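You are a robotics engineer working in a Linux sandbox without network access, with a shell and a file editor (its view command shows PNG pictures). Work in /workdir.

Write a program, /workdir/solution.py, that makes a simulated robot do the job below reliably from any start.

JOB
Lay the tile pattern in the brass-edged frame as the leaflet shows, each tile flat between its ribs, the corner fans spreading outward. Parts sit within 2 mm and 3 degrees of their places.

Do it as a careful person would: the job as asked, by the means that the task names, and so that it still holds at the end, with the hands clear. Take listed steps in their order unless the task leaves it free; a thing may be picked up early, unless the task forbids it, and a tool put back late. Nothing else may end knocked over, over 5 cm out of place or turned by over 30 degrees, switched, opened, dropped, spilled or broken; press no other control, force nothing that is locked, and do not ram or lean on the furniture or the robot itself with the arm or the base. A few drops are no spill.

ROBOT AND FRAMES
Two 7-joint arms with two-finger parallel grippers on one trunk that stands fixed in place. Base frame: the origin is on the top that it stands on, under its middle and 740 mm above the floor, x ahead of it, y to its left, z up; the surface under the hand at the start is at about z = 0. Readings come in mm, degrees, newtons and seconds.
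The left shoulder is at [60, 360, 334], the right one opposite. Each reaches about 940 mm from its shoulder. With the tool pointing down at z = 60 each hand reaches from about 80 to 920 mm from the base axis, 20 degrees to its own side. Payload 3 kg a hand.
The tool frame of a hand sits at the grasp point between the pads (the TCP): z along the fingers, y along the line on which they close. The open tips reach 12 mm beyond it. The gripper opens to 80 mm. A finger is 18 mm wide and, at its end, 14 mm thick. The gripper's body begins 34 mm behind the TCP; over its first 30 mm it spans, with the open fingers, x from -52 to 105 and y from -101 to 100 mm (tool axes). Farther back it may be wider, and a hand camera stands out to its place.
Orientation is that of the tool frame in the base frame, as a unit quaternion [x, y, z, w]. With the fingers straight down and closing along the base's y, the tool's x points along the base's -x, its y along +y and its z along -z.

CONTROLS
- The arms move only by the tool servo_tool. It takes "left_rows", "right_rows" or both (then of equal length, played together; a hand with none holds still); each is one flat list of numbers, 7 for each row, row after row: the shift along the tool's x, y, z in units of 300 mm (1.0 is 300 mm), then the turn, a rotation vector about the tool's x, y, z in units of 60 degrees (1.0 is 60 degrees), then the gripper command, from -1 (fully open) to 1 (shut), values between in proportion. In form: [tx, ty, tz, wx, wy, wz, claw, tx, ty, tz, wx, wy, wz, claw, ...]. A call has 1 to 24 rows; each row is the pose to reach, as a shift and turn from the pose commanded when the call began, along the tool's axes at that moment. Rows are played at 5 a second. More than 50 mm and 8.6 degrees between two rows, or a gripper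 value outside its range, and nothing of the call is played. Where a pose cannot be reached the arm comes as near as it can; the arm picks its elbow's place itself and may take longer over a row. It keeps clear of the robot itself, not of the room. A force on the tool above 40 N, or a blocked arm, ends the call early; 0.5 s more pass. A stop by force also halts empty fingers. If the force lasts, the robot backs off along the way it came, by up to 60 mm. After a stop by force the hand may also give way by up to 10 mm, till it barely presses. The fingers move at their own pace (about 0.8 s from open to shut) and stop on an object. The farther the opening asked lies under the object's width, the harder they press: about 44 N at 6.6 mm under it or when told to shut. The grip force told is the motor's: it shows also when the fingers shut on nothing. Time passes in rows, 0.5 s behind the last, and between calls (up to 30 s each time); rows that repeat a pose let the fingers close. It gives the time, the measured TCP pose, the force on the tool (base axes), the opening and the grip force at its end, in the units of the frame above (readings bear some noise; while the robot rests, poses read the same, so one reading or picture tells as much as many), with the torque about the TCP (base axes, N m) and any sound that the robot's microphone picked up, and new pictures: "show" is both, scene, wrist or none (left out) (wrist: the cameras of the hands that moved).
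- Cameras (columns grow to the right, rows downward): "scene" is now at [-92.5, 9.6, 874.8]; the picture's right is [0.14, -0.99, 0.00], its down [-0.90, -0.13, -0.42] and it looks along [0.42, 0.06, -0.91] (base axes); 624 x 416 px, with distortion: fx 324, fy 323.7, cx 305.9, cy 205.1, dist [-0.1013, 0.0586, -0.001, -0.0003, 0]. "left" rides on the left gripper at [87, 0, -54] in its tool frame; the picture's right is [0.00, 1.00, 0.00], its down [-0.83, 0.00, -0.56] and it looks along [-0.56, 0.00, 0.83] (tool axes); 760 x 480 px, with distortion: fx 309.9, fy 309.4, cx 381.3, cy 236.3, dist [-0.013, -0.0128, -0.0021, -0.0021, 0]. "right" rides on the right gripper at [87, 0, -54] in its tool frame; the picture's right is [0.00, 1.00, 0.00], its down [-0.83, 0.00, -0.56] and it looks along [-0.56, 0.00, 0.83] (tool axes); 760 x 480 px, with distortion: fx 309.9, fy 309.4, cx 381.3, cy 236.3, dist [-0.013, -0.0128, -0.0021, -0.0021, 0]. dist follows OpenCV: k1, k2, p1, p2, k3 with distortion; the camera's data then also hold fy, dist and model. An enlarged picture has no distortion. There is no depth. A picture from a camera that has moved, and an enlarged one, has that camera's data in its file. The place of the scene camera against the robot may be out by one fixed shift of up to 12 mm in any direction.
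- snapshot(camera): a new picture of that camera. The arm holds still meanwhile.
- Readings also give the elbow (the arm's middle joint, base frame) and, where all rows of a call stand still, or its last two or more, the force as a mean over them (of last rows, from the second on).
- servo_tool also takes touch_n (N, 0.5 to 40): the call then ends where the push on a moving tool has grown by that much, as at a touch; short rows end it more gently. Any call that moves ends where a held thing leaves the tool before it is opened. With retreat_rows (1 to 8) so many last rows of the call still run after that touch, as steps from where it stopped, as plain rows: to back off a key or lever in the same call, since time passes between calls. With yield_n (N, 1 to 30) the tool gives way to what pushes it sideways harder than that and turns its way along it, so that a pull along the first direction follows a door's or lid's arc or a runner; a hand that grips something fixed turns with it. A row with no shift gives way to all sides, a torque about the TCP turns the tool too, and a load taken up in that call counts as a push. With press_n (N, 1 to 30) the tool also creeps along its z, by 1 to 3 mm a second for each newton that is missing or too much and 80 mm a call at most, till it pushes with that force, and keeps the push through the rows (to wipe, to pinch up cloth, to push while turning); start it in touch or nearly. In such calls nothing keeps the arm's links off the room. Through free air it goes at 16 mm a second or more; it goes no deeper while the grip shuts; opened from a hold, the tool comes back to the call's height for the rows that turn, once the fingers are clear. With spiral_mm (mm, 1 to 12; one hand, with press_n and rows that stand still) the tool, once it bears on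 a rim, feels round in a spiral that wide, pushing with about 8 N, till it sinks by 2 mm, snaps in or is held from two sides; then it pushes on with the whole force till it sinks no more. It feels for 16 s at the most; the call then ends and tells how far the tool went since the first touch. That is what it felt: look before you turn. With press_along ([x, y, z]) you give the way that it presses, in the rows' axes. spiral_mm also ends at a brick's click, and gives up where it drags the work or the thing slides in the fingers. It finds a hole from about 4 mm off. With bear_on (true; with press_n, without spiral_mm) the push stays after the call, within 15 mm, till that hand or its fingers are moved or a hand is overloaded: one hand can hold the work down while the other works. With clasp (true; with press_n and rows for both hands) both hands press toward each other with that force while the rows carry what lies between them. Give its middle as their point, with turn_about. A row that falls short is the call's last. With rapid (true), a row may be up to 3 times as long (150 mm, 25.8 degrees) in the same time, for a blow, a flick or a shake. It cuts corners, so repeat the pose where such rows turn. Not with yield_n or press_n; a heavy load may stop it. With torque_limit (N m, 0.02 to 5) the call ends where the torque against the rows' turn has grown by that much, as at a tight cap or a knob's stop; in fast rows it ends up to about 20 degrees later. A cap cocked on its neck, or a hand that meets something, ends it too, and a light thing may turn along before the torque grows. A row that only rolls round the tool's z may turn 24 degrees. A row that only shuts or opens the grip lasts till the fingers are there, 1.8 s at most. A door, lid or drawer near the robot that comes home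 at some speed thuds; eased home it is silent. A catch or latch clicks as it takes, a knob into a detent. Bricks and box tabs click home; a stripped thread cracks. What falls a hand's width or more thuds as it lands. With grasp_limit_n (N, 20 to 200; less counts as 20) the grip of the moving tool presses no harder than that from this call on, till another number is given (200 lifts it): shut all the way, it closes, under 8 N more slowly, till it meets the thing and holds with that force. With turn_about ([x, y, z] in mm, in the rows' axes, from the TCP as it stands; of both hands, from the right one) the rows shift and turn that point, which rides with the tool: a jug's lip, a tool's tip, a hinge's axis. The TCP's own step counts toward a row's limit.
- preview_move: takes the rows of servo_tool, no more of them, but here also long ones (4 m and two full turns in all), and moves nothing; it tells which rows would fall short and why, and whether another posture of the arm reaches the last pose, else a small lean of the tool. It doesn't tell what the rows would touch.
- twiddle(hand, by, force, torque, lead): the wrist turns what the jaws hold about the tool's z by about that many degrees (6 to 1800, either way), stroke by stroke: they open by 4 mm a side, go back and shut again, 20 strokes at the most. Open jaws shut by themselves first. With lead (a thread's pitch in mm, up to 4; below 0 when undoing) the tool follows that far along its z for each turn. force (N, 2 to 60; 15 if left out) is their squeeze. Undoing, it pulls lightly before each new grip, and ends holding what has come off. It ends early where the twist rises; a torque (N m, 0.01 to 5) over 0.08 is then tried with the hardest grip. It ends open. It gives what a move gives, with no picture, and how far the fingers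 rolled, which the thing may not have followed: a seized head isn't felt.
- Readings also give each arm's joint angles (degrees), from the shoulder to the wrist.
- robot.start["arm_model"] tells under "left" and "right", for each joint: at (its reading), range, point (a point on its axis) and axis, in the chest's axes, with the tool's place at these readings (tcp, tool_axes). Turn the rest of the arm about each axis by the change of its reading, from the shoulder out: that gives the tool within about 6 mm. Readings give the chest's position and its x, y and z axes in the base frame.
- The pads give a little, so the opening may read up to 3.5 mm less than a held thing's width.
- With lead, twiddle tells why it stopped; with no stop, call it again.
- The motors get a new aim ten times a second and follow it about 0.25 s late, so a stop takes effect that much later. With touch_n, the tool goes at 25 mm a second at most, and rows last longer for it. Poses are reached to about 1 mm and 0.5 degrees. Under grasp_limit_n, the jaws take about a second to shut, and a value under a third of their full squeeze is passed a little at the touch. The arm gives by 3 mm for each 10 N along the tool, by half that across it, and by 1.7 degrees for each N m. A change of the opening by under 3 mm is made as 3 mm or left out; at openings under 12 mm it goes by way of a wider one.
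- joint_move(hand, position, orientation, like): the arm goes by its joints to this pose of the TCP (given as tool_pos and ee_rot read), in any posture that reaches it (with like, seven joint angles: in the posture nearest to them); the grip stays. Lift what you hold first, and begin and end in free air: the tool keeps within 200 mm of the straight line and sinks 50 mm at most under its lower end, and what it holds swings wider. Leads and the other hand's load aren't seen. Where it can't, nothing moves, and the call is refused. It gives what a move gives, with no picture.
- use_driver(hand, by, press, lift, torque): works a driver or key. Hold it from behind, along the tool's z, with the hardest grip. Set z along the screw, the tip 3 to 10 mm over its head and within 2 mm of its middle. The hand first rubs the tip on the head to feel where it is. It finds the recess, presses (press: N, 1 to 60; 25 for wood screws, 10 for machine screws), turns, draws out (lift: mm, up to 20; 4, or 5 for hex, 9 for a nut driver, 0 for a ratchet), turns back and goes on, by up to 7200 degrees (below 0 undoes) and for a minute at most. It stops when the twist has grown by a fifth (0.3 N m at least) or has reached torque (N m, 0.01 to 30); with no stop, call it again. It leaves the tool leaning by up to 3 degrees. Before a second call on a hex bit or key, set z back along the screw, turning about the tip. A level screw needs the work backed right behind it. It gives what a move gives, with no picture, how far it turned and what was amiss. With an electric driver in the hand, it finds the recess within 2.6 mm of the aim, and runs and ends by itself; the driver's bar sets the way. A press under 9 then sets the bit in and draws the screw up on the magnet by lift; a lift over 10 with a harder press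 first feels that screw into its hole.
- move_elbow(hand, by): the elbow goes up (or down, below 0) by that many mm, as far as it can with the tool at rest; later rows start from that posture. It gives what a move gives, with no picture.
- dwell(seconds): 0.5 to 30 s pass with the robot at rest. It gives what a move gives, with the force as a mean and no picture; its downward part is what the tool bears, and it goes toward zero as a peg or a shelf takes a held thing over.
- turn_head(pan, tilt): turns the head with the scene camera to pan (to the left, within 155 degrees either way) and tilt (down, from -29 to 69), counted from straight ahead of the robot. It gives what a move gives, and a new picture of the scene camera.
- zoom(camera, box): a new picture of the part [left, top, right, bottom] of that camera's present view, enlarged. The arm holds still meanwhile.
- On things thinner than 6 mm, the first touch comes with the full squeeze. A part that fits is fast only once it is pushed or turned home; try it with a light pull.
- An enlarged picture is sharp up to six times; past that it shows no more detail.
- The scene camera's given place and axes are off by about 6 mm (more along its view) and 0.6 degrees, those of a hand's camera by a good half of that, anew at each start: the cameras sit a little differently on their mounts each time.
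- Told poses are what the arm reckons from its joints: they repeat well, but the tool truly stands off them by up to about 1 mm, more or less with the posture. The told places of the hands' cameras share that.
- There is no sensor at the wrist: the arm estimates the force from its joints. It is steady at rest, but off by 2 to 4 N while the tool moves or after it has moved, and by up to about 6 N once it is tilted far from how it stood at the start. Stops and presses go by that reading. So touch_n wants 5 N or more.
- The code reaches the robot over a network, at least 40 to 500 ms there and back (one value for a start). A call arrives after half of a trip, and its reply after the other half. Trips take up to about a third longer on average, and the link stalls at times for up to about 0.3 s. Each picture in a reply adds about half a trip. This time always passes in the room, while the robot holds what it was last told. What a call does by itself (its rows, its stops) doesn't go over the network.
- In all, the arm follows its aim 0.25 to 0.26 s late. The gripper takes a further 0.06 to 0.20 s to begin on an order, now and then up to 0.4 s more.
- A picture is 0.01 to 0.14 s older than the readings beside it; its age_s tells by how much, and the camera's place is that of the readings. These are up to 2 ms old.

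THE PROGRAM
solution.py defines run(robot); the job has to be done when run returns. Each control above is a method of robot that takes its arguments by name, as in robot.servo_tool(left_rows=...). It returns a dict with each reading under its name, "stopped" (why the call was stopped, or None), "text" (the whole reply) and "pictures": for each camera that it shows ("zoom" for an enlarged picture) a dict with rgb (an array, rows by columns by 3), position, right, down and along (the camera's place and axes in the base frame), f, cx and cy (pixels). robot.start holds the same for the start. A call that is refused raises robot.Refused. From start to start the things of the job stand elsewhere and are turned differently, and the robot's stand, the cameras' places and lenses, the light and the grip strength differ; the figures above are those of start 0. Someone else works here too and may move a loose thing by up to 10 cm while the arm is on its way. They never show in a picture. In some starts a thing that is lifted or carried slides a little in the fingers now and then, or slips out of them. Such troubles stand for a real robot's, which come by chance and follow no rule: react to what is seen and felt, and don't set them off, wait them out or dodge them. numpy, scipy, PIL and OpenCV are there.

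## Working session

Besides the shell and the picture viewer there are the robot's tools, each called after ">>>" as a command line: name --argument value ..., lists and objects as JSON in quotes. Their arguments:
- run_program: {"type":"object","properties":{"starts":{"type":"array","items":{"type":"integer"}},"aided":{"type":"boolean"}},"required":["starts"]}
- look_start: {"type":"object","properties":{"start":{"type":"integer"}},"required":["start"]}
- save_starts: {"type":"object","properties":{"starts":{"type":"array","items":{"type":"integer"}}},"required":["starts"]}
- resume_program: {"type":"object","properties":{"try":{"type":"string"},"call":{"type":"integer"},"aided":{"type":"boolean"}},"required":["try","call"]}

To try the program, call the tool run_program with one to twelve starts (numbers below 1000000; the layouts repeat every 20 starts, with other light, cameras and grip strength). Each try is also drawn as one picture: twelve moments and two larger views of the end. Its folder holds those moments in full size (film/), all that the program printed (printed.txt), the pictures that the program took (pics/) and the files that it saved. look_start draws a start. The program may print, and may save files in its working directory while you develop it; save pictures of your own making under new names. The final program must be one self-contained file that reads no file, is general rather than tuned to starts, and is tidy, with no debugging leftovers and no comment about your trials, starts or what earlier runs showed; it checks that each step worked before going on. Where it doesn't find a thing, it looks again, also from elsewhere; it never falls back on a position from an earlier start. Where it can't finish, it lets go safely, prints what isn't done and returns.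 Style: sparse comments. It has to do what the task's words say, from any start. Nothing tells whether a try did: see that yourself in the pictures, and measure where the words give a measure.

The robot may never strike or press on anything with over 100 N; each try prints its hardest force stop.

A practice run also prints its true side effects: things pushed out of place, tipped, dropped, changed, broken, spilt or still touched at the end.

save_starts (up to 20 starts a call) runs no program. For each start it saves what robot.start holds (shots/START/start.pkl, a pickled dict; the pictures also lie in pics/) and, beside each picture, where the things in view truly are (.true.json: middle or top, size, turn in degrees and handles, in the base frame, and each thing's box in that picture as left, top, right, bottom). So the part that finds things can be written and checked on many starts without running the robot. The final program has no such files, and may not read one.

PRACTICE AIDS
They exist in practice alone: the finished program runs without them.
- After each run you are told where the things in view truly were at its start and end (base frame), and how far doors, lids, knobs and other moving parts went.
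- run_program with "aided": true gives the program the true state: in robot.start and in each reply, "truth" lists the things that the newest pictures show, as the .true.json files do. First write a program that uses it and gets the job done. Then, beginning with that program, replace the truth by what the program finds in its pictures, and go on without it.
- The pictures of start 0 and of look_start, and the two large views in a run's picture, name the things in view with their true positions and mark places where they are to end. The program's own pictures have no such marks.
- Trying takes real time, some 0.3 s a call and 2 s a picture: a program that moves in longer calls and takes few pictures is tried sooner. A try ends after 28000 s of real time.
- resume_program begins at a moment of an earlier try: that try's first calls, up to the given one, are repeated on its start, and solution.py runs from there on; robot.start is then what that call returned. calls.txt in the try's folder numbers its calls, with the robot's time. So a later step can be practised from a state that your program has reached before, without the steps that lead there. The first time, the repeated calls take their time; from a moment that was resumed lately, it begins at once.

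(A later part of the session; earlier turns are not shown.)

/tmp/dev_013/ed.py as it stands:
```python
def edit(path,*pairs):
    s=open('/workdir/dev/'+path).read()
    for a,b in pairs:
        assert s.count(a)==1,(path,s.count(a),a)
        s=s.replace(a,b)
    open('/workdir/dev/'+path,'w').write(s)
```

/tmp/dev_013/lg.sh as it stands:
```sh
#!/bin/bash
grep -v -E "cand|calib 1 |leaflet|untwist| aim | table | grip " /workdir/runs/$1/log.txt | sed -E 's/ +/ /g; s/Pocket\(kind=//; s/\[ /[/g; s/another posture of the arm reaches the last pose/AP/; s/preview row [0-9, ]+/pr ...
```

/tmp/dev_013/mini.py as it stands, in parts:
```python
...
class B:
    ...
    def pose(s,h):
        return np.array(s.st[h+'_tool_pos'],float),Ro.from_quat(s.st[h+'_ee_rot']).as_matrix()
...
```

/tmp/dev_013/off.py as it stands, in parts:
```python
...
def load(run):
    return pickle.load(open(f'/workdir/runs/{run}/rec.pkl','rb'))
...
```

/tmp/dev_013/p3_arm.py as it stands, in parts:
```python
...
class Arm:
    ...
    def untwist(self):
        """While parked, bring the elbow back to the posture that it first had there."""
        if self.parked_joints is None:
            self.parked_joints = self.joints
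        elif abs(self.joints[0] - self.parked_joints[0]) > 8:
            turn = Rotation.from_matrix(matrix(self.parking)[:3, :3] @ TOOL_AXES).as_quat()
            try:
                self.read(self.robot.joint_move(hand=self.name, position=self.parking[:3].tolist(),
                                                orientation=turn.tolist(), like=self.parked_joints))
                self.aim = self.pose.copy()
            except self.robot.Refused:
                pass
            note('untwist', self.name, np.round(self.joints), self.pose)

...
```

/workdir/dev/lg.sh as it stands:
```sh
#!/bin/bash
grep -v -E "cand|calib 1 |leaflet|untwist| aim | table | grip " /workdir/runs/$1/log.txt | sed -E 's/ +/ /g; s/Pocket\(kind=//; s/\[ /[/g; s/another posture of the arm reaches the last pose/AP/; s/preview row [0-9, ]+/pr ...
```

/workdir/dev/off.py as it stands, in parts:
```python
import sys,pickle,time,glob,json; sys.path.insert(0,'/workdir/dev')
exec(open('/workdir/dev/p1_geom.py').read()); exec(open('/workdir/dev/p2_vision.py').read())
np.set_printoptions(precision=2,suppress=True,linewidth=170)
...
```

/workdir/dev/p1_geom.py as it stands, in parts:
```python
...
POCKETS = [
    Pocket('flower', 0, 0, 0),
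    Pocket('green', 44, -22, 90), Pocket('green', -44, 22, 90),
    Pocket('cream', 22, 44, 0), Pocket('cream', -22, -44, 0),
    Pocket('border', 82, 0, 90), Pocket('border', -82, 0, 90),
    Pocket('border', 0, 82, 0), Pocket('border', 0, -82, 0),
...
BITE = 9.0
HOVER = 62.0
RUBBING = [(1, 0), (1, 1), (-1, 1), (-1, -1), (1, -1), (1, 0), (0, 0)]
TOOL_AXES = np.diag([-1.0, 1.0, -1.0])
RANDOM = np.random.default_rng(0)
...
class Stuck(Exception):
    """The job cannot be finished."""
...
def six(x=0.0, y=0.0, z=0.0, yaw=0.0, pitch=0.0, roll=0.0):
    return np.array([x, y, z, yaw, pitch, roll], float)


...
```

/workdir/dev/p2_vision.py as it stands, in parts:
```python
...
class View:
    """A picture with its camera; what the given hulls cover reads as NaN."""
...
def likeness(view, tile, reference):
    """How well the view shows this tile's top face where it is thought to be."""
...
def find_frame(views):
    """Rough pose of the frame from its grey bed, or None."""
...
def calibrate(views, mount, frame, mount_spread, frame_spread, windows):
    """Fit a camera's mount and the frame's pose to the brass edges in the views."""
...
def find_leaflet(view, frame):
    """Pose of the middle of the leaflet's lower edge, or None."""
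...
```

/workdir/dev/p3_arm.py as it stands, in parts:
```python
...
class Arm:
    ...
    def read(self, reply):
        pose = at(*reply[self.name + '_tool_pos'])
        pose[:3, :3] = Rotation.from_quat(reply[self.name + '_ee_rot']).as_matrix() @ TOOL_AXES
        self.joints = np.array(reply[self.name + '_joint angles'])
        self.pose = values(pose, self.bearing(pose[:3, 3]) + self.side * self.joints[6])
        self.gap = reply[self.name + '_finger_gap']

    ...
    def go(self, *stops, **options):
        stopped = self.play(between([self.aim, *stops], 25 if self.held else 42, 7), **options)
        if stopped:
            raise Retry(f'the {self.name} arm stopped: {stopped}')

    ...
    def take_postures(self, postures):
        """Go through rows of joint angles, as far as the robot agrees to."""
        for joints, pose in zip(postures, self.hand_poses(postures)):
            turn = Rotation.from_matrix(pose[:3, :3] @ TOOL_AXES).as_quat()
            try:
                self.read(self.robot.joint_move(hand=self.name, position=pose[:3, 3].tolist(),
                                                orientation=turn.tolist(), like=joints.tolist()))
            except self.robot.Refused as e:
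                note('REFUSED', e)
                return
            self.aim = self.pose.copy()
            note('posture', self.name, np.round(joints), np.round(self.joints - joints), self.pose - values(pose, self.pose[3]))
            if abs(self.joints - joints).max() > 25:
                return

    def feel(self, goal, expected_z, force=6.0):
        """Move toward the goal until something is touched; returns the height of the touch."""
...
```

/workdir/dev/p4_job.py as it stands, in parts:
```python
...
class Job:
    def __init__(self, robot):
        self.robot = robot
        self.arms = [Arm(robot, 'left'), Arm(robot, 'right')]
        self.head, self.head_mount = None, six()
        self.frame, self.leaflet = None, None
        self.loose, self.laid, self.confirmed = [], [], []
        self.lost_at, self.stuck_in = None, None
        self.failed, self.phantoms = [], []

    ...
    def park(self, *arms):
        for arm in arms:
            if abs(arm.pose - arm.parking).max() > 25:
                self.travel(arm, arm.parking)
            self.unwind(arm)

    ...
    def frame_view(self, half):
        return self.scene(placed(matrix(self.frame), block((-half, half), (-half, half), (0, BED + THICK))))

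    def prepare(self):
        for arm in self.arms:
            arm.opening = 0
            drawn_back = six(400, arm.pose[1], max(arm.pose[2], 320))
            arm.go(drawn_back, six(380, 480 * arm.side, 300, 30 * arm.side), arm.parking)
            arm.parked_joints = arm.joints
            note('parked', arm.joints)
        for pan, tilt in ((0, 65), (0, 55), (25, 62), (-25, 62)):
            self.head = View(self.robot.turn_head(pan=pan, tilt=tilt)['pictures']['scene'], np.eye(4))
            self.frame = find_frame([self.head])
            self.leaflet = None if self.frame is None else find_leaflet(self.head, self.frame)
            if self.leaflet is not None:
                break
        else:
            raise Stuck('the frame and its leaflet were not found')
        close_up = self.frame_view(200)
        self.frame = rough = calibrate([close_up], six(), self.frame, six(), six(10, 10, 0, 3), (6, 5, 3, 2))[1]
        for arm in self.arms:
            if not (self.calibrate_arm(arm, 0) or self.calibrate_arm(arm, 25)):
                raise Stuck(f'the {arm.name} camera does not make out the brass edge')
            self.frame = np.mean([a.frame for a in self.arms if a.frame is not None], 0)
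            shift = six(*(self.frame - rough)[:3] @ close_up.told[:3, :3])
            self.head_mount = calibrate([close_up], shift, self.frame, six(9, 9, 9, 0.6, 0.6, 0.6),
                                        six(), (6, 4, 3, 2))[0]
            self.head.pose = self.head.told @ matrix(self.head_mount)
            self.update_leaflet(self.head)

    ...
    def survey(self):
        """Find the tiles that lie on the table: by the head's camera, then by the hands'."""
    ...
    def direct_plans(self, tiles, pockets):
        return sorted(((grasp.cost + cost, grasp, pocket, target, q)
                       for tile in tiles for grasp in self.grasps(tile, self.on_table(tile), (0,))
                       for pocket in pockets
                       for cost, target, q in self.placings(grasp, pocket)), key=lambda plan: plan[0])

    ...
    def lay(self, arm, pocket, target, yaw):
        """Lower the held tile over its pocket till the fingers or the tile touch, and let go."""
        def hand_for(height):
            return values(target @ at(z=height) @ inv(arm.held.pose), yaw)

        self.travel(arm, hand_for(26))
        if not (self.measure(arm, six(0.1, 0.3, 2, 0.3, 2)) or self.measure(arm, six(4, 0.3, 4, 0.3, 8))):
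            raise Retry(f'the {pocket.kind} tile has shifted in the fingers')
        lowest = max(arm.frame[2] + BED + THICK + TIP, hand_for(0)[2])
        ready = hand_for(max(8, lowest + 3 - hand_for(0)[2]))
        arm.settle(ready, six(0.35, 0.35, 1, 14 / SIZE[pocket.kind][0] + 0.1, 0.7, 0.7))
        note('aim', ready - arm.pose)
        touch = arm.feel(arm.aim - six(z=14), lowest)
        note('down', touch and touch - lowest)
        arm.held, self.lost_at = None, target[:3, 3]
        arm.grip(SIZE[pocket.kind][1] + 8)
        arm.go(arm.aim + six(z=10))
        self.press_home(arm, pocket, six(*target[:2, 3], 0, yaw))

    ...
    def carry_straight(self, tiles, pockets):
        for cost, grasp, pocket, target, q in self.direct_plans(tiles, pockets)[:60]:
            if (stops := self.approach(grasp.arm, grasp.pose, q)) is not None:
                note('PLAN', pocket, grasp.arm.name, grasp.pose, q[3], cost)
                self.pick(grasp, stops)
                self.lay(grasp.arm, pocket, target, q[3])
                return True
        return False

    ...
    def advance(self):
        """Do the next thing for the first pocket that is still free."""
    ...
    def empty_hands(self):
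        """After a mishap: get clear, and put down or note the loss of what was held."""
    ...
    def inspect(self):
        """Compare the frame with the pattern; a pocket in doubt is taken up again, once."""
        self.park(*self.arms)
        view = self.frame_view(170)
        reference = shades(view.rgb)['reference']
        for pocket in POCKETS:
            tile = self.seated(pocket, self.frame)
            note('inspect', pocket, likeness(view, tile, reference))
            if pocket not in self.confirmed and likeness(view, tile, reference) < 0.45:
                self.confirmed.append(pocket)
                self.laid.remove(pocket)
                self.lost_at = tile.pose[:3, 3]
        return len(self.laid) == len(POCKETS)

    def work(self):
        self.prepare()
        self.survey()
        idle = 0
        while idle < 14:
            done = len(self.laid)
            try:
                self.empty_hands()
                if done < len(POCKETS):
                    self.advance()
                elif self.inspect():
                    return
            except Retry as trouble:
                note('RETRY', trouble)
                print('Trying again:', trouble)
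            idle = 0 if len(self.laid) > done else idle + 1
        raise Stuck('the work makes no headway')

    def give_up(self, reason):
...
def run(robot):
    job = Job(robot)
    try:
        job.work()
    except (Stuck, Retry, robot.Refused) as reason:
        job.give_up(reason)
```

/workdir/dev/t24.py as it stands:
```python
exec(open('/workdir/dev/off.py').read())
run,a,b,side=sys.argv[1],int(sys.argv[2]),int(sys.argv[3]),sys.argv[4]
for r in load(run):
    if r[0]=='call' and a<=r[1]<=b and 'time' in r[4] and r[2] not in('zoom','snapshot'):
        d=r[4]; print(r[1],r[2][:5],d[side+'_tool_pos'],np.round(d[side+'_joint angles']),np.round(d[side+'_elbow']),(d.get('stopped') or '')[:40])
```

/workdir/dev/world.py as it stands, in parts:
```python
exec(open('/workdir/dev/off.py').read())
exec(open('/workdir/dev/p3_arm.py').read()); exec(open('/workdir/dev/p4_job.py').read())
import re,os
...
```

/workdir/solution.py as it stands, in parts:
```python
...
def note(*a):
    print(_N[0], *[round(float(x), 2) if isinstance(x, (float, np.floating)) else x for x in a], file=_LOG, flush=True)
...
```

>>> run_program --starts '[61,81,101,60,80,77,97,70,74,79]'

```text
start 61: the program ran to its end; ended at 889 s after 561 calls; force stops 1, the hardest at 40 N; side effects: none; picture: runs/023_start61/film.png
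truly, at the start (base frame, mm): flower tile middle [413.0, 344.0, 6.0], turned -122.0 degrees; oblong tile middle [180.0, 363.0, 6.0], turned -59.0 degrees; border tile middle [318.0, 486.0, 6.0], turned 12.0 degrees; corner tile middle [342.0, -53.0, 6.0], turned -156.0 degrees; oblong tile middle [131.0, 31.0, 6.0], turned 118.0 degrees; border tile middle [389.0, 579.0, 6.0], turned 28.0 degrees; corner tile middle [451.0, -118.0, 6.0], turned -4.0 degrees; oblong tile middle [238.0, -45.0, 6.0], turned -115.0 degrees; border tile middle [235.0, -182.0, 6.0], turned -6.0 degrees; corner tile middle [485.0, 460.0, 6.0], turned -120.0 degrees; oblong tile middle [307.0, 400.0, 6.0], turned 161.0 degrees; border tile middle [322.0, -261.0, 6.0], turned -9.0 degrees; corner tile middle [315.0, -107.0, 6.0], turned 72.0 degrees; leaflet middle [554.0, 150.0, 133.0], turned -90.0 degrees
truly, at the end (base frame, mm): flower tile middle [305.0, 150.0, 18.0], turned -90.0 degrees; oblong tile middle [261.0, 173.0, 18.0], turned -90.0 degrees; border tile middle [223.0, 151.0, 18.0], turned 90.0 degrees; corner tile middle [223.0, 69.0, 18.0], turned 180.0 degrees; oblong tile middle [283.0, 106.0, 18.0], turned 180.0 degrees; border tile middle [305.0, 68.0, 18.0], turned 1.0 degrees; corner tile middle [387.0, 232.0, 18.0], turned 0.0 degrees; oblong tile middle [349.0, 127.0, 18.0], turned -90.0 degrees; border tile middle [388.0, 149.0, 18.0], turned -90.0 degrees; corner tile middle [387.0, 69.0, 18.0], turned -91.0 degrees; oblong tile middle [327.0, 194.0, 18.0], turned 180.0 degrees; border tile middle [306.0, 232.0, 18.0], turned 1.0 degrees; corner tile middle [223.0, 232.0, 18.0], turned 90.0 degrees

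start 81: the program ran to its end; ended at 809 s after 592 calls; force stops 0; side effects: none; picture: runs/023_start81/film.png
truly, at the start (base frame, mm): flower tile middle [413.0, 344.0, 6.0], turned -122.0 degrees; oblong tile middle [180.0, 363.0, 6.0], turned -59.0 degrees; border tile middle [318.0, 486.0, 6.0], turned 12.0 degrees; corner tile middle [342.0, -53.0, 6.0], turned -156.0 degrees; oblong tile middle [131.0, 31.0, 6.0], turned 118.0 degrees; border tile middle [389.0, 579.0, 6.0], turned 28.0 degrees; corner tile middle [451.0, -118.0, 6.0], turned -4.0 degrees; oblong tile middle [238.0, -45.0, 6.0], turned -115.0 degrees; border tile middle [235.0, -182.0, 6.0], turned -6.0 degrees; corner tile middle [485.0, 460.0, 6.0], turned -120.0 degrees; oblong tile middle [307.0, 400.0, 6.0], turned 161.0 degrees; border tile middle [322.0, -261.0, 6.0], turned -9.0 degrees; corner tile middle [315.0, -107.0, 6.0], turned 72.0 degrees; leaflet middle [554.0, 150.0, 133.0], turned -90.0 degrees
truly, at the end (base frame, mm): flower tile middle [305.0, 150.0, 18.0], turned -90.0 degrees; oblong tile middle [261.0, 173.0, 18.0], turned -90.0 degrees; border tile middle [223.0, 151.0, 18.0], turned 90.0 degrees; corner tile middle [223.0, 68.0, 18.0], turned -180.0 degrees; oblong tile middle [284.0, 106.0, 18.0], turned -180.0 degrees; border tile middle [305.0, 68.0, 18.0], turned -1.0 degrees; corner tile middle [387.0, 232.0, 18.0], turned 0.0 degrees; oblong tile middle [348.0, 128.0, 18.0], turned -90.0 degrees; border tile middle [388.0, 150.0, 18.0], turned -90.0 degrees; corner tile middle [386.0, 68.0, 18.0], turned -90.0 degrees; oblong tile middle [327.0, 194.0, 18.0], turned 180.0 degrees; border tile middle [305.0, 232.0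, 18.0], turned 0.0 degrees; corner tile middle [223.0, 232.0, 18.0], turned 90.0 degrees

start 101: the program ran to its end; ended at 860 s after 566 calls; force stops 1, the hardest at 40 N; side effects: none; picture: runs/023_start101/film.png
truly, at the start (base frame, mm): flower tile middle [413.0, 344.0, 6.0], turned -122.0 degrees; oblong tile middle [180.0, 363.0, 6.0], turned -59.0 degrees; border tile middle [318.0, 486.0, 6.0], turned 12.0 degrees; corner tile middle [342.0, -53.0, 6.0], turned -156.0 degrees; oblong tile middle [131.0, 31.0, 6.0], turned 118.0 degrees; border tile middle [389.0, 579.0, 6.0], turned 28.0 degrees; corner tile middle [451.0, -118.0, 6.0], turned -4.0 degrees; oblong tile middle [238.0, -45.0, 6.0], turned -115.0 degrees; border tile middle [235.0, -182.0, 6.0], turned -6.0 degrees; corner tile middle [485.0, 460.0, 6.0], turned -120.0 degrees; oblong tile middle [307.0, 400.0, 6.0], turned 161.0 degrees; border tile middle [322.0, -261.0, 6.0], turned -9.0 degrees; corner tile middle [315.0, -107.0, 6.0], turned 72.0 degrees; leaflet middle [554.0, 150.0, 133.0], turned -90.0 degrees
truly, at the end (base frame, mm): flower tile middle [306.0, 151.0, 18.0], turned -90.0 degrees; oblong tile middle [261.0, 172.0, 18.0], turned -90.0 degrees; border tile middle [223.0, 151.0, 18.0], turned 90.0 degrees; corner tile middle [224.0, 69.0, 18.0], turned 180.0 degrees; oblong tile middle [283.0, 107.0, 18.0], turned -180.0 degrees; border tile middle [304.0, 68.0, 18.0], turned 0.0 degrees; corner tile middle [387.0, 232.0, 18.0], turned 0.0 degrees; oblong tile middle [349.0, 127.0, 18.0], turned -90.0 degrees; border tile middle [387.0, 150.0, 18.0], turned -90.0 degrees; corner tile middle [387.0, 67.0, 18.0], turned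 -90.0 degrees; oblong tile middle [327.0, 194.0, 18.0], turned 179.0 degrees; border tile middle [305.0, 233.0, 18.0], turned 0.0 degrees; corner tile middle [223.0, 232.0, 18.0], turned 90.0 degrees

start 60: the program ran to its end; ended at 751 s after 501 calls; force stops 0; side effects: none; picture: runs/023_start60/film.png
truly, at the start (base frame, mm): flower tile middle [385.0, 229.0, 6.0], turned -138.0 degrees; oblong tile middle [199.0, 280.0, 6.0], turned -74.0 degrees; border tile middle [203.0, 367.0, 6.0], turned 7.0 degrees; corner tile middle [360.0, -139.0, 6.0], turned -79.0 degrees; oblong tile middle [123.0, -53.0, 6.0], turned -84.0 degrees; border tile middle [354.0, 428.0, 6.0], turned -58.0 degrees; corner tile middle [362.0, -200.0, 6.0], turned 38.0 degrees; oblong tile middle [282.0, -146.0, 6.0], turned -62.0 degrees; border tile middle [327.0, -277.0, 6.0], turned -7.0 degrees; corner tile middle [449.0, 379.0, 6.0], turned -102.0 degrees; oblong tile middle [292.0, 237.0, 6.0], turned -77.0 degrees; border tile middle [357.0, -358.0, 6.0], turned 14.0 degrees; corner tile middle [433.0, -223.0, 6.0], turned 81.0 degrees; leaflet middle [547.0, 42.0, 133.0], turned -90.0 degrees
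truly, at the end (base frame, mm): flower tile middle [305.0, 50.0, 18.0], turned 179.0 degrees; oblong tile middle [262.0, 72.0, 18.0], turned -90.0 degrees; border tile middle [387.0, 50.0, 18.0], turned -90.0 degrees; corner tile middle [387.0, -32.0, 18.0], turned -90.0 degrees; oblong tile middle [328.0, 94.0, 18.0], turned 0.0 degrees; border tile middle [223.0, 50.0, 18.0], turned -90.0 degrees; corner tile middle [223.0, 133.0, 18.0], turned 91.0 degrees; oblong tile middle [349.0, 28.0, 18.0], turned -90.0 degrees; border tile middle [305.0, -32.0, 18.0], turned 0.0 degrees; corner tile middle [223.0, -31.0, 18.0], turned 180.0 degrees; oblong tile middle [283.0, 7.0, 18.0], turned 0.0 degrees; border tile middle [306.0, 132.0, 18.0], turned 0.0 degrees; corner tile middle [387.0, 132.0, 18.0], turned 0.0 degrees

start 80: the program ran to its end; ended at 819 s after 507 calls; force stops 1, the hardest at 40 N; side effects: none; picture: runs/023_start80/film.png
truly, at the start (base frame, mm): flower tile middle [385.0, 229.0, 6.0], turned -138.0 degrees; oblong tile middle [199.0, 280.0, 6.0], turned -74.0 degrees; border tile middle [203.0, 367.0, 6.0], turned 7.0 degrees; corner tile middle [360.0, -139.0, 6.0], turned -79.0 degrees; oblong tile middle [123.0, -53.0, 6.0], turned -84.0 degrees; border tile middle [354.0, 428.0, 6.0], turned -58.0 degrees; corner tile middle [362.0, -200.0, 6.0], turned 38.0 degrees; oblong tile middle [282.0, -146.0, 6.0], turned -62.0 degrees; border tile middle [327.0, -277.0, 6.0], turned -7.0 degrees; corner tile middle [449.0, 379.0, 6.0], turned -102.0 degrees; oblong tile middle [292.0, 237.0, 6.0], turned -77.0 degrees; border tile middle [357.0, -358.0, 6.0], turned 14.0 degrees; corner tile middle [433.0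, -223.0, 6.0], turned 81.0 degrees; leaflet middle [547.0, 42.0, 133.0], turned -90.0 degrees
truly, at the end (base frame, mm): flower tile middle [305.0, 50.0, 18.0], turned 179.0 degrees; oblong tile middle [262.0, 73.0, 18.0], turned -90.0 degrees; border tile middle [388.0, 49.0, 18.0], turned -90.0 degrees; corner tile middle [387.0, -33.0, 18.0], turned -91.0 degrees; oblong tile middle [327.0, 94.0, 18.0], turned 0.0 degrees; border tile middle [224.0, 51.0, 18.0], turned -90.0 degrees; corner tile middle [387.0, 132.0, 18.0], turned 0.0 degrees; oblong tile middle [349.0, 29.0, 18.0], turned -90.0 degrees; border tile middle [305.0, -32.0, 18.0], turned 1.0 degrees; corner tile middle [222.0, -33.0, 18.0], turned -180.0 degrees; oblong tile middle [284.0, 6.0, 18.0], turned 0.0 degrees; border tile middle [306.0, 132.0, 18.0], turned 0.0 degrees; corner tile middle [224.0, 132.0, 18.0], turned 90.0 degrees
Trying again: the fingers missed the corner tile

start 77: the program ran to its end; ended at 893 s after 607 calls; force stops 1, the hardest at 40 N; side effects: none; picture: runs/023_start77/film.png
truly, at the start (base frame, mm): flower tile middle [398.0, 238.0, 6.0], turned 89.0 degrees; oblong tile middle [129.0, 217.0, 6.0], turned -85.0 degrees; border tile middle [250.0, 315.0, 6.0], turned -11.0 degrees; corner tile middle [337.0, -188.0, 6.0], turned 85.0 degrees; oblong tile middle [119.0, -154.0, 6.0], turned -120.0 degrees; border tile middle [247.0, 404.0, 6.0], turned 26.0 degrees; corner tile middle [458.0, -272.0, 6.0], turned -75.0 degrees; oblong tile middle [247.0, -213.0, 6.0], turned -57.0 degrees; border tile middle [255.0, -312.0, 6.0], turned 3.0 degrees; corner tile middle [339.0, 179.0, 6.0], turned 149.0 degrees;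 oblong tile middle [242.0, 200.0, 6.0], turned -89.0 degrees; border tile middle [401.0, -406.0, 6.0], turned -10.0 degrees; corner tile middle [566.0, -244.0, 6.0], turned 94.0 degrees; leaflet middle [554.0, 0.0, 133.0], turned -90.0 degrees
truly, at the end (base frame, mm): flower tile middle [306.0, 1.0, 18.0], turned 90.0 degrees; oblong tile middle [349.0, -22.0, 18.0], turned -90.0 degrees; border tile middle [224.0, -1.0, 18.0], turned 90.0 degrees; corner tile middle [223.0, 82.0, 18.0], turned 89.0 degrees; oblong tile middle [328.0, 44.0, 18.0], turned -179.0 degrees; border tile middle [387.0, 0.0, 18.0], turned -90.0 degrees; corner tile middle [387.0, -82.0, 18.0], turned -89.0 degrees; oblong tile middle [262.0, 22.0, 18.0], turned -90.0 degrees; border tile middle [305.0, 82.0, 18.0], turned 0.0 degrees; corner tile middle [222.0, -82.0, 18.0], turned -180.0 degrees; oblong tile middle [282.0, -44.0, 18.0], turned 0.0 degrees; border tile middle [306.0, -82.0, 18.0], turned 0.0 degrees; corner tile middle [387.0, 83.0, 18.0], turned 0.0 degrees
Trying again: the fingers missed the border tile

start 97: the program ran to its end; ended at 770 s after 547 calls; force stops 0; side effects: none; picture: runs/023_start97/film.png
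truly, at the start (base frame, mm): flower tile middle [398.0, 238.0, 6.0], turned 89.0 degrees; oblong tile middle [129.0, 217.0, 6.0], turned -85.0 degrees; border tile middle [250.0, 315.0, 6.0], turned -11.0 degrees; corner tile middle [337.0, -188.0, 6.0], turned 85.0 degrees; oblong tile middle [119.0, -154.0, 6.0], turned -120.0 degrees; border tile middle [247.0, 404.0, 6.0], turned 26.0 degrees; corner tile middle [458.0, -272.0, 6.0], turned -75.0 degrees; oblong tile middle [247.0, -213.0, 6.0], turned -57.0 degrees; border tile middle [255.0, -312.0, 6.0], turned 3.0 degrees; corner tile middle [339.0, 179.0, 6.0], turned 149.0 degrees; oblong tile middle [242.0, 200.0, 6.0], turned -89.0 degrees; border tile middle [401.0, -406.0, 6.0], turned -10.0 degrees; corner tile middle [566.0, -244.0, 6.0], turned 94.0 degrees; leaflet middle [554.0, 0.0, 133.0], turned -90.0 degrees
truly, at the end (base frame, mm): flower tile middle [305.0, 0.0, 18.0], turned 89.0 degrees; oblong tile middle [348.0, -23.0, 18.0], turned -90.0 degrees; border tile middle [305.0, 82.0, 18.0], turned 0.0 degrees; corner tile middle [223.0, 82.0, 18.0], turned 89.0 degrees; oblong tile middle [327.0, 44.0, 18.0], turned -180.0 degrees; border tile middle [387.0, -1.0, 18.0], turned -90.0 degrees; corner tile middle [387.0, -82.0, 18.0], turned -89.0 degrees; oblong tile middle [261.0, 23.0, 18.0], turned -90.0 degrees; border tile middle [223.0, -1.0, 18.0], turned 90.0 degrees; corner tile middle [223.0, -82.0, 18.0], turned 180.0 degrees; oblong tile middle [282.0, -43.0, 18.0], turned 0.0 degrees; border tile middle [306.0, -82.0, 18.0], turned 0.0 degrees; corner tile middle [388.0, 82.0, 18.0], turned 1.0 degrees

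start 70: the program ran to its end; ended at 1094 s after 736 calls; force stops 0; side effects: none; picture: runs/023_start70/film.png
truly, at the start (base frame, mm): flower tile middle [352.0, 180.0, 6.0], turned -92.0 degrees; oblong tile middle [191.0, 146.0, 6.0], turned 135.0 degrees; border tile middle [362.0, 283.0, 6.0], turned -11.0 degrees; corner tile middle [441.0, -225.0, 6.0], turned -68.0 degrees; oblong tile middle [241.0, -288.0, 6.0], turned -63.0 degrees; border tile middle [378.0, 362.0, 6.0], turned -22.0 degrees; corner tile middle [460.0, -352.0, 6.0], turned 46.0 degrees; oblong tile middle [342.0, -249.0, 6.0], turned -96.0 degrees; border tile middle [247.0, -390.0, 6.0], turned -14.0 degrees; corner tile middle [574.0, 192.0, 6.0], turned -33.0 degrees; oblong tile middle [287.0, 182.0, 6.0], turned -104.0 degrees; border tile middle [280.0, -484.0, 6.0], turned 154.0 degrees; corner tile middle [412.0, -450.0, 6.0], turned -136.0 degrees; leaflet middle [599.0, -65.0, 133.0], turned -91.0 degrees
truly, at the end (base frame, mm): flower tile middle [356.0, -50.0, 18.0], turned -90.0 degrees; oblong tile middle [311.0, -28.0, 18.0], turned 90.0 degrees; border tile middle [355.0, -132.0, 18.0], turned 0.0 degrees; corner tile middle [437.0, 33.0, 18.0], turned 0.0 degrees; oblong tile middle [377.0, -7.0, 18.0], turned 0.0 degrees; border tile middle [355.0, 32.0, 18.0], turned -1.0 degrees; corner tile middle [273.0, 32.0, 18.0], turned 90.0 degrees; oblong tile middle [398.0, -72.0, 18.0], turned -90.0 degrees; border tile middle [273.0, -49.0, 18.0], turned -90.0 degrees; corner tile middle [273.0, -132.0, 18.0], turned -180.0 degrees; oblong tile middle [334.0, -94.0, 18.0], turned -179.0 degrees; border tile middle [437.0, -50.0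, 18.0], turned 90.0 degrees; corner tile middle [437.0, -131.0, 18.0], turned -90.0 degrees
Trying again: the right arm stopped: stopped in row 5 (right hand): the held thing left the tool; the commanded pose is now the measured one
Trying again: the left arm stopped: stopped in row 3 (left hand): the held thing left the tool; the commanded pose is now the measured one
Trying again: the right arm stopped: stopped in row 1 (right hand): the arm was blocked (arm near the robot's body); the commanded pose is now the measured one

start 74: the program ran to its end; ended at 677 s after 444 calls; force stops 0; side effects: none; picture: runs/023_start74/film.png
truly, at the start (base frame, mm): flower tile middle [413.0, 130.0, 6.0], turned -69.0 degrees; oblong tile middle [211.0, 183.0, 6.0], turned -103.0 degrees; border tile middle [332.0, 257.0, 6.0], turned 0.0 degrees; corner tile middle [433.0, -213.0, 6.0], turned -60.0 degrees; oblong tile middle [221.0, -281.0, 6.0], turned -143.0 degrees; border tile middle [438.0, 381.0, 6.0], turned 2.0 degrees; corner tile middle [463.0, -331.0, 6.0], turned 44.0 degrees; oblong tile middle [352.0, -266.0, 6.0], turned -110.0 degrees; border tile middle [293.0, -379.0, 6.0], turned 17.0 degrees; corner tile middle [537.0, 228.0, 6.0], turned -120.0 degrees; oblong tile middle [286.0, 180.0, 6.0], turned -83.0 degrees; border tile middle [362.0, -464.0, 6.0], turned -18.0 degrees; corner tile middle [415.0, -391.0, 6.0], turned 32.0 degrees; leaflet middle [601.0, -78.0, 133.0], turned -90.0 degrees
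truly, at the end (base frame, mm): flower tile middle [354.0, -51.0, 18.0], turned -90.0 degrees; oblong tile middle [399.0, -72.0, 18.0], turned -90.0 degrees; border tile middle [273.0, -49.0, 18.0], turned -90.0 degrees; corner tile middle [437.0, -131.0, 18.0], turned -90.0 degrees; oblong tile middle [377.0, -6.0, 18.0], turned -180.0 degrees; border tile middle [356.0, 32.0, 18.0], turned 0.0 degrees; corner tile middle [436.0, 33.0, 18.0], turned 0.0 degrees; oblong tile middle [311.0, -28.0, 18.0], turned -90.0 degrees; border tile middle [438.0, -50.0, 18.0], turned 90.0 degrees; corner tile middle [273.0, -132.0, 18.0], turned 180.0 degrees; oblong tile middle [333.0, -94.0, 18.0], turned -1.0 degrees; border tile middle [355.0, -132.0, 18.0], turned 0.0 degrees; corner tile middle [272.0, 31.0, 18.0], turned 90.0 degrees

start 79: the program ran to its end; ended at 750 s after 499 calls; force stops 1, the hardest at 40 N; side effects: none; picture: runs/023_start79/film.png
truly, at the start (base frame, mm): flower tile middle [447.0, 166.0, 6.0], turned -78.0 degrees; oblong tile middle [265.0, 207.0, 6.0], turned 34.0 degrees; border tile middle [315.0, 331.0, 6.0], turned 8.0 degrees; corner tile middle [381.0, -269.0, 6.0], turned -83.0 degrees; oblong tile middle [245.0, -222.0, 6.0], turned -125.0 degrees; border tile middle [362.0, 429.0, 6.0], turned -8.0 degrees; corner tile middle [515.0, -258.0, 6.0], turned -29.0 degrees; oblong tile middle [379.0, -192.0, 6.0], turned -93.0 degrees; border tile middle [284.0, -309.0, 6.0], turned 2.0 degrees; corner tile middle [474.0, 311.0, 6.0], turned -110.0 degrees; oblong tile middle [369.0, 209.0, 6.0], turned -111.0 degrees; border tile middle [328.0, -442.0, 6.0], turned -11.0 degrees; corner tile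 middle [435.0, -360.0, 6.0], turned 91.0 degrees; leaflet middle [594.0, 23.0, 133.0], turned -89.0 degrees
truly, at the end (base frame, mm): flower tile middle [355.0, -1.0, 18.0], turned -90.0 degrees; oblong tile middle [399.0, -22.0, 18.0], turned 91.0 degrees; border tile middle [273.0, 0.0, 18.0], turned 90.0 degrees; corner tile middle [438.0, -81.0, 18.0], turned -90.0 degrees; oblong tile middle [377.0, 44.0, 18.0], turned 180.0 degrees; border tile middle [355.0, 83.0, 18.0], turned 0.0 degrees; corner tile middle [437.0, 82.0, 18.0], turned 0.0 degrees; oblong tile middle [312.0, 23.0, 18.0], turned -90.0 degrees; border tile middle [355.0, -83.0, 18.0], turned 0.0 degrees; corner tile middle [272.0, -82.0, 18.0], turned -179.0 degrees; oblong tile middle [333.0, -44.0, 18.0], turned -180.0 degrees; border tile middle [437.0, 1.0, 18.0], turned 90.0 degrees; corner tile middle [273.0, 82.0, 18.0], turned 90.0 degrees
Trying again: the right arm stopped: the arm fell short
Trying again: the right arm stopped: stopped in row 7 (right hand): the held thing left the tool; the commanded pose is now the measured one
```

```bash
cd /workdir; for s in 70 79; do echo "== $s"; dev/lg.sh 023_start$s 140 | grep -v -E " (posture|inspect)" | grep -B6 -A5 -E "RETRY.*(blocked|short)"; done; grep -h DRAG runs/023_*/log.txt | cut -c1-140
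```

```text
== 70
700 hover corner [-0.02 0.58 -0.67 0.26 0. 0. ] 0.72
705 held [0.49 0.2 -15.13 0.24 0.09 0. ] 0.72
710 held [0.5 0.08 -15.2 0.02 0.69 0. ] 0.47
712 down -0.2
717 press -0.1
718 STOP stopped in row 1 (right hand): the arm was blocked (arm near the robot's body); the commanded pose is now the measured one
718 RETRY the right arm stopped: stopped in row 1 (right hand): the arm was blocked (arm near the robot's body); the commanded pose is now t
722 unwind right 7.85 76
736 END cpu 66.7
== 79
289 held [-0.08 -0.46 -15.78 -0.36 0.21 -0. ] 0.6
293 held [-0.03 -0.15 -19.91 -0.11 0.35 -0. ] 0.61
295 down 0.0
300 press 0.0
303 PLAN 'border', x=82, y=0, yaw=90) right [348.62 -446.35 15.3 169.57 0. 0. ] 90.04 30.25
305 hover border [-0.19 0.36 -0.45 -0.06 0. 0. ] 0.52
306 RETRY the right arm stopped: the arm fell short
310 unwind right 5.34 75
337 PLAN 'border', x=82, y=0, yaw=90) right [349.52 -446.85 15.3 -10.62 0. 0. ] 90.04 29.36
339 hover border [1.29 -0.4 -0.4 0.11 0. 0. ] 0.52
344 held [-22.05 -0.03 -15.59 179.94 0.09 -0. ] 0.58
347 STOP stopped in row 7 (right hand): the held thing left the tool; the commanded pose is now the measured one
127 DRAG green left [207.73 340.26  26.43  30.    55.     0.  ] [ 83.15 -34.44   0.     0.     0.     0.  ]
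127 DRAG green left [209.06 340.51  26.43  30.    55.     0.  ] [ 83.15 -34.44   0.     0.     0.     0.  ]
354 DRAG cream left [ 241.35 -289.27   24.3  -180.      0.      0.  ] [42.43 42.43  0.    0.    0.    0.  ]
130 DRAG green left [208.66 341.    26.43  30.    55.     0.  ] [ 83.15 -34.44   0.     0.     0.     0.  ]
```

```bash
cd /workdir/dev; python3 t24.py 023_start70 708 723 right; python3 t24.py 023_start79 303 308 right; grep -E "^69[5-9] PLAN" ../runs/023_start70/log.txt; python3 - <<'E'
import pickle
s=pickle.load(open('/workdir/shots/0/start.pkl','rb')); print(s['arm_model']['right']['range'])
E
grep -h -E "^[0-9]+ held" ../runs/02[0-3]_*/log.txt | sed 's/[][]/ /g' | awk '{ if ($5 < -17.6) print }' | head -20
```

```text
708 servo [296.7, -89.2, 53.2] [-21.  24.  56. 156. -64.  22. -58.] [ 245. -359.  603.] 
709 servo [273.1, -132.0, 53.9] [-32.  21.  61. 163. -72.  19. -83.] [ 226. -380.  614.] 
711 servo [273.6, -132.2, 39.6] [-28.  25.  54. 161. -78.  20. -78.] [ 248. -382.  600.] 
712 servo [273.5, -132.2, 36.2] [-26.  26.  53. 160. -79.  20. -77.] [ 252. -382.  597.] stopped in row 9 (right hand): the force
713 servo [273.5, -132.2, 36.3] [-26.  26.  53. 160. -79.  20. -77.] [ 252. -382.  598.] 
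714 servo [273.3, -132.0, 46.1] [-29.  23.  57. 162. -74.  19. -81.] [ 238. -381.  607.] 
715 servo [273.2, -132.0, 46.1] [-29.  23.  57. 162. -75.  20. -80.] [ 237. -378.  608.] 
716 servo [273.2, -132.0, 46.0] [-29.  23.  57. 162. -75.  20. -80.] [ 237. -378.  608.] 
717 servo [273.6, -132.2, 36.3] [-26.  25.  53. 160. -79.  20. -77.] [ 250. -378.  599.] stopped in row 8 (right hand): the force
718 servo [273.4, -130.8, 48.1] [-10.  14.  42. 164. -61.  11. -89.] [ 205. -331.  625.] stopped in row 1 (right hand): the arm w
719 servo [273.1, -130.8, 61.4] [-18.  10.  52. 167. -48.  11. -99.] [ 181. -331.  636.] 
721 servo [390.8, -327.7, 267.1] [-134.   44.  138.  160.  -33.   60.  -14.] [ -22. -527.  602.] 
722 servo [200.2, -700.2, 298.9] [-164.   88.  118.  146.  -65.  103.   56.] [-222. -517.  383.] 
723 joint [244.7, -661.5, 265.3] [-155.   83.  112.  146.  -61.  103.   52.] [-189. -559.  406.] 
304 servo [347.8, -446.6, 77.7] [-120.    7.   92.  171.  -37.   12. -161.] [ 113. -433.  648.] 
306 servo [348.3, -446.5, 54.3] [-165.   -7.  158.  170.   34.    5. -210.] [ 177. -361.  639.] 
307 servo [348.1, -446.7, 62.2] [-158.   -4.  148.  171.   23.    6. -202.] [ 162. -366.  644.] 
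697 PLAN Pocket(kind='corner', x=-82, y=-82, yaw=180) right [414.94 125.58  15.3   13.96   0.     0.  ] 180.01 22.02
[[-164.0, 164.0], [-99.0, 99.0], [-164.0, 164.0], [6.0, 174.0], [-164.0, 164.0], [-33.0, 179.0], [-209.0, 119.0]]
302 held    -0.44    0.32  -17.9  -179.75   -1.56   -0.    0.65
348 held    0.55   0.29 -18.83 -89.98  -0.     0.3   0.75
240 held   -3.08  -0.3  -22.83   0.13 -29.74  -0.06  0.67
374 held  -11.74   1.   -17.72 179.97   1.47   0.    0.59
559 held    2.27   0.68 -19.5  -90.44  -0.01  -3.64  0.64
150 held   -0.4    0.17 -17.76  -0.1   -0.68  -0.    0.6
153 held   -0.06  -0.11 -19.64   0.22  -0.18  -0.    0.63
403 held    -0.03    0.06  -17.63 -179.7    -0.31    0.    0.72
180 held    7.23   0.33 -21.24  -0.16  20.14  -0.06  0.38
607 held    2.32   0.31 -18.36   0.1    1.9    0.    0.69
436 held     3.62   -0.02  -20.6  -179.65  -20.08   -0.12  0.48
351 held     1.01    0.22  -18.48 -179.78   -0.74   -0.    0.58
315 held    0.19   0.56 -18.13  -0.     1.46   0.    0.66
606 held   -0.26   0.31 -17.88 -90.01   0.     0.3   0.77
464 held   -0.26   0.36 -18.15  -0.14   0.08   0.    0.74
304 held    -0.39   -0.04  -17.92 -179.63   -2.26   -0.    0.58
155 held    0.55  -0.21 -23.57 179.89  40.05  -0.07  0.59
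357 held    3.81  -0.3  -20.48 179.9  -19.98   0.03  0.51
409 held    -0.13    0.47  -17.84 -179.93    0.22    0.    0.51
434 held    0.53   0.48 -18.9  179.8   -0.27   0.    0.57
```

```bash
cd /workdir/dev; cp -r /workdir/dev /tmp/dev_backup_023 2>/dev/null; python3 - <<'E'
from ed import edit
edit('p4_job.py',
('''    def prepare(self):
        for arm in self.arms:
            arm.opening = 0
            drawn_back = six(400, arm.pose[1], max(arm.pose[2], 320))
            arm.go(drawn_back, six(380, 480 * arm.side, 300, 30 * arm.side), arm.parking)
            arm.parked_joints = arm.joints
            note('parked', arm.joints)
        for pan, tilt in ((0, 65), (0, 55), (25, 62), (-25, 62)):
            self.head = View(self.robot.turn_head(pan=pan, tilt=tilt)['pictures']['scene'], np.eye(4))
            self.frame = find_frame([self.head])
            self.leaflet = None if self.frame is None else find_leaflet(self.head, self.frame)
            if self.leaflet is not None:
                break
        else:
            raise Stuck('the frame and its leaflet were not found')
        close_up = self.frame_view(200)
        self.frame = rough = calibrate([close_up], six(), self.frame, six(), six(10, 10, 0, 3), (6, 5, 3, 2))[1]
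        for arm in self.arms:
''','''    def locate(self):
        """Take the arms out of the head's sight, and find the frame and the leaflet."""
        for arm in self.arms:
            arm.opening = 0
            drawn_back = six(400, arm.pose[1], max(arm.pose[2], 320))
            arm.go(drawn_back, six(380, 480 * arm.side, 300, 30 * arm.side), arm.parking)
            arm.parked_joints = arm.joints
        for pan, tilt in ((0, 65), (0, 55), (25, 62), (-25, 62)):
            self.head = View(self.robot.turn_head(pan=pan, tilt=tilt)['pictures']['scene'], np.eye(4))
            self.frame = find_frame([self.head])
            self.leaflet = None if self.frame is None else find_leaflet(self.head, self.frame)
            if self.leaflet is not None:
                return
        raise Stuck('the frame and its leaflet were not found')

    def calibrate_cameras(self):
        self.park(*self.arms)
        close_up = self.frame_view(200)
        rough = calibrate([close_up], six(), self.frame, six(), six(10, 10, 0, 3), (6, 5, 3, 2))[1]
        self.frame = rough
        for arm in self.arms:
'''),
('''        self.prepare()
        self.survey()
        idle = 0
        while idle < 14:
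            done = len(self.laid)
            try:
                self.empty_hands()
                if done < len(POCKETS):
                    self.advance()
                elif self.inspect():
                    return
            except Retry as trouble:
''','''        idle = 0
        while idle < PATIENCE:
            done = len(self.laid)
            try:
                self.empty_hands()
                if self.leaflet is None:
                    self.locate()
                elif any(arm.frame is None for arm in self.arms):
                    self.calibrate_cameras()
                elif done < len(POCKETS):
                    self.advance()
                elif self.inspect():
                    return
            except (Retry, self.robot.Refused) as trouble:
'''),
('''        except Retry as trouble:
            print('The hands are not parked:', trouble)
''','''        except (Retry, self.robot.Refused) as trouble:
            print('The hands are not parked:', trouble)
'''),
('''    except (Stuck, Retry, robot.Refused) as reason:
        job.give_up(reason)
''','''    except Exception as reason:
        job.give_up(reason)
'''),
("        for cost, grasp, pocket, target, q in self.direct_plans(tiles, pockets)[:60]:","        for _, grasp, pocket, target, q in self.direct_plans(tiles, pockets)[:60]:"),
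("grasp.arm.name, grasp.pose, q[3], cost)","grasp.arm.name, grasp.pose, q[3], _)"),
("self.loose, self.laid, self.confirmed = [], [], []","self.loose, self.laid, self.doubted = [], [], []"),
('''            if pocket not in self.confirmed and likeness(view, tile, reference) < 0.45:
                self.confirmed.append(pocket)
''','''            if pocket not in self.doubted and likeness(view, tile, reference) < 0.45:
                self.doubted.append(pocket)
'''),
('''        touch = arm.feel(arm.aim - six(z=14), lowest)
        note('down', touch and touch - lowest)
''','''        arm.feel(arm.aim - six(z=14), lowest)
        note('down', arm.pose[2] - lowest)
'''),
)
edit('p3_arm.py',('''            except self.robot.Refused as e:
                note('REFUSED', e)
''','''            except self.robot.Refused:
                note('REFUSED')
'''))
edit('p1_geom.py',("HOVER = 62.0\n","HOVER = 62.0\nPATIENCE = 16\n"))
E
cat > clean.sh <<'E'
#!/bin/bash
cd /workdir; cat dev/p1_geom.py dev/p2_vision.py dev/p3_arm.py dev/p4_job.py | grep -v -E '^\s*note\(' | python3 -c "
import sys,re
s=sys.stdin.read(); s=re.sub(r'\n{4,}','\n\n\n',s).rstrip()+'\n'; sys.stdout.write(s)" > solution.py; python3 -m py_compile solution.py && rm -rf __pycache__; wc -l solution.py; grep -n "note" solution.py
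E
chmod +x clean.sh; ./clean.sh; python3 -m pyflakes ../solution.py 2>&1 | head; awk 'length>110 {print FILENAME": "FNR": "length": "$0}' p1_geom.py p2_vision.py p3_arm.py p4_job.py | grep -v "note("
```

```text
1364 solution.py
1302:        """After a mishap: get clear, and put down or note the loss of what was held."""
python3.13: No module named pyflakes
p2_vision.py: 168: 114:     points = ground(np.arange(2.5 - length / 2, length / 2 - 2), np.arange(2.5 - width / 2, width / 2 - 2), THICK)
p2_vision.py: 268: 113:         astray = (poses[:, 2, 2] < 0.75) | (abs(poses[:, :2, 3] - near[:2]).max(1) > 130) | (poses[:, 2, 3] < -3)
p2_vision.py: 390: 115:     return ((share > 0) & (share < 1) & (abs(hits[..., 1]) < CARD_WIDTH / 2 + 3) & (hits[..., 2] < CARD_LENGTH + 5)
p4_job.py: 167: 114:         views = [view for spot in spots if (view := self.look_from(arm, self.frame + six(*spot) + six(z=higher)))]
p4_job.py: 285: 111:                             cost = effort + 8 / snug + 10 - play + 3 * (BITE - bite) + 40 * abs(shift) / length
p4_job.py: 294: 112:             q = values(target @ inv(tile.pose) @ matrix(grasp.pose), arm.bearing(target[:3, 3]) - 45 * arm.side)
p4_job.py: 330: 113:                           product(np.arange(190, x + 200, 25), np.arange(-500, 501, 25), (0, -45, 45, -90, 90))])
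p4_job.py: 332: 113:         spots = spots[(clearance(matrix(spots), shape, self.on_table(tile) + self.room() + self.own_body()) > 26)
p4_job.py: 354: 112:         views = [arm.look(placed(tile.pose, block((-length / 2 - 25, length / 2 + 25), (-45, 45), (0, THICK))))]
p4_job.py: 545: 111:                                 if clearance(matrix(between([now, spot], 8, 8)), shape, boxes).min() >= least),
```

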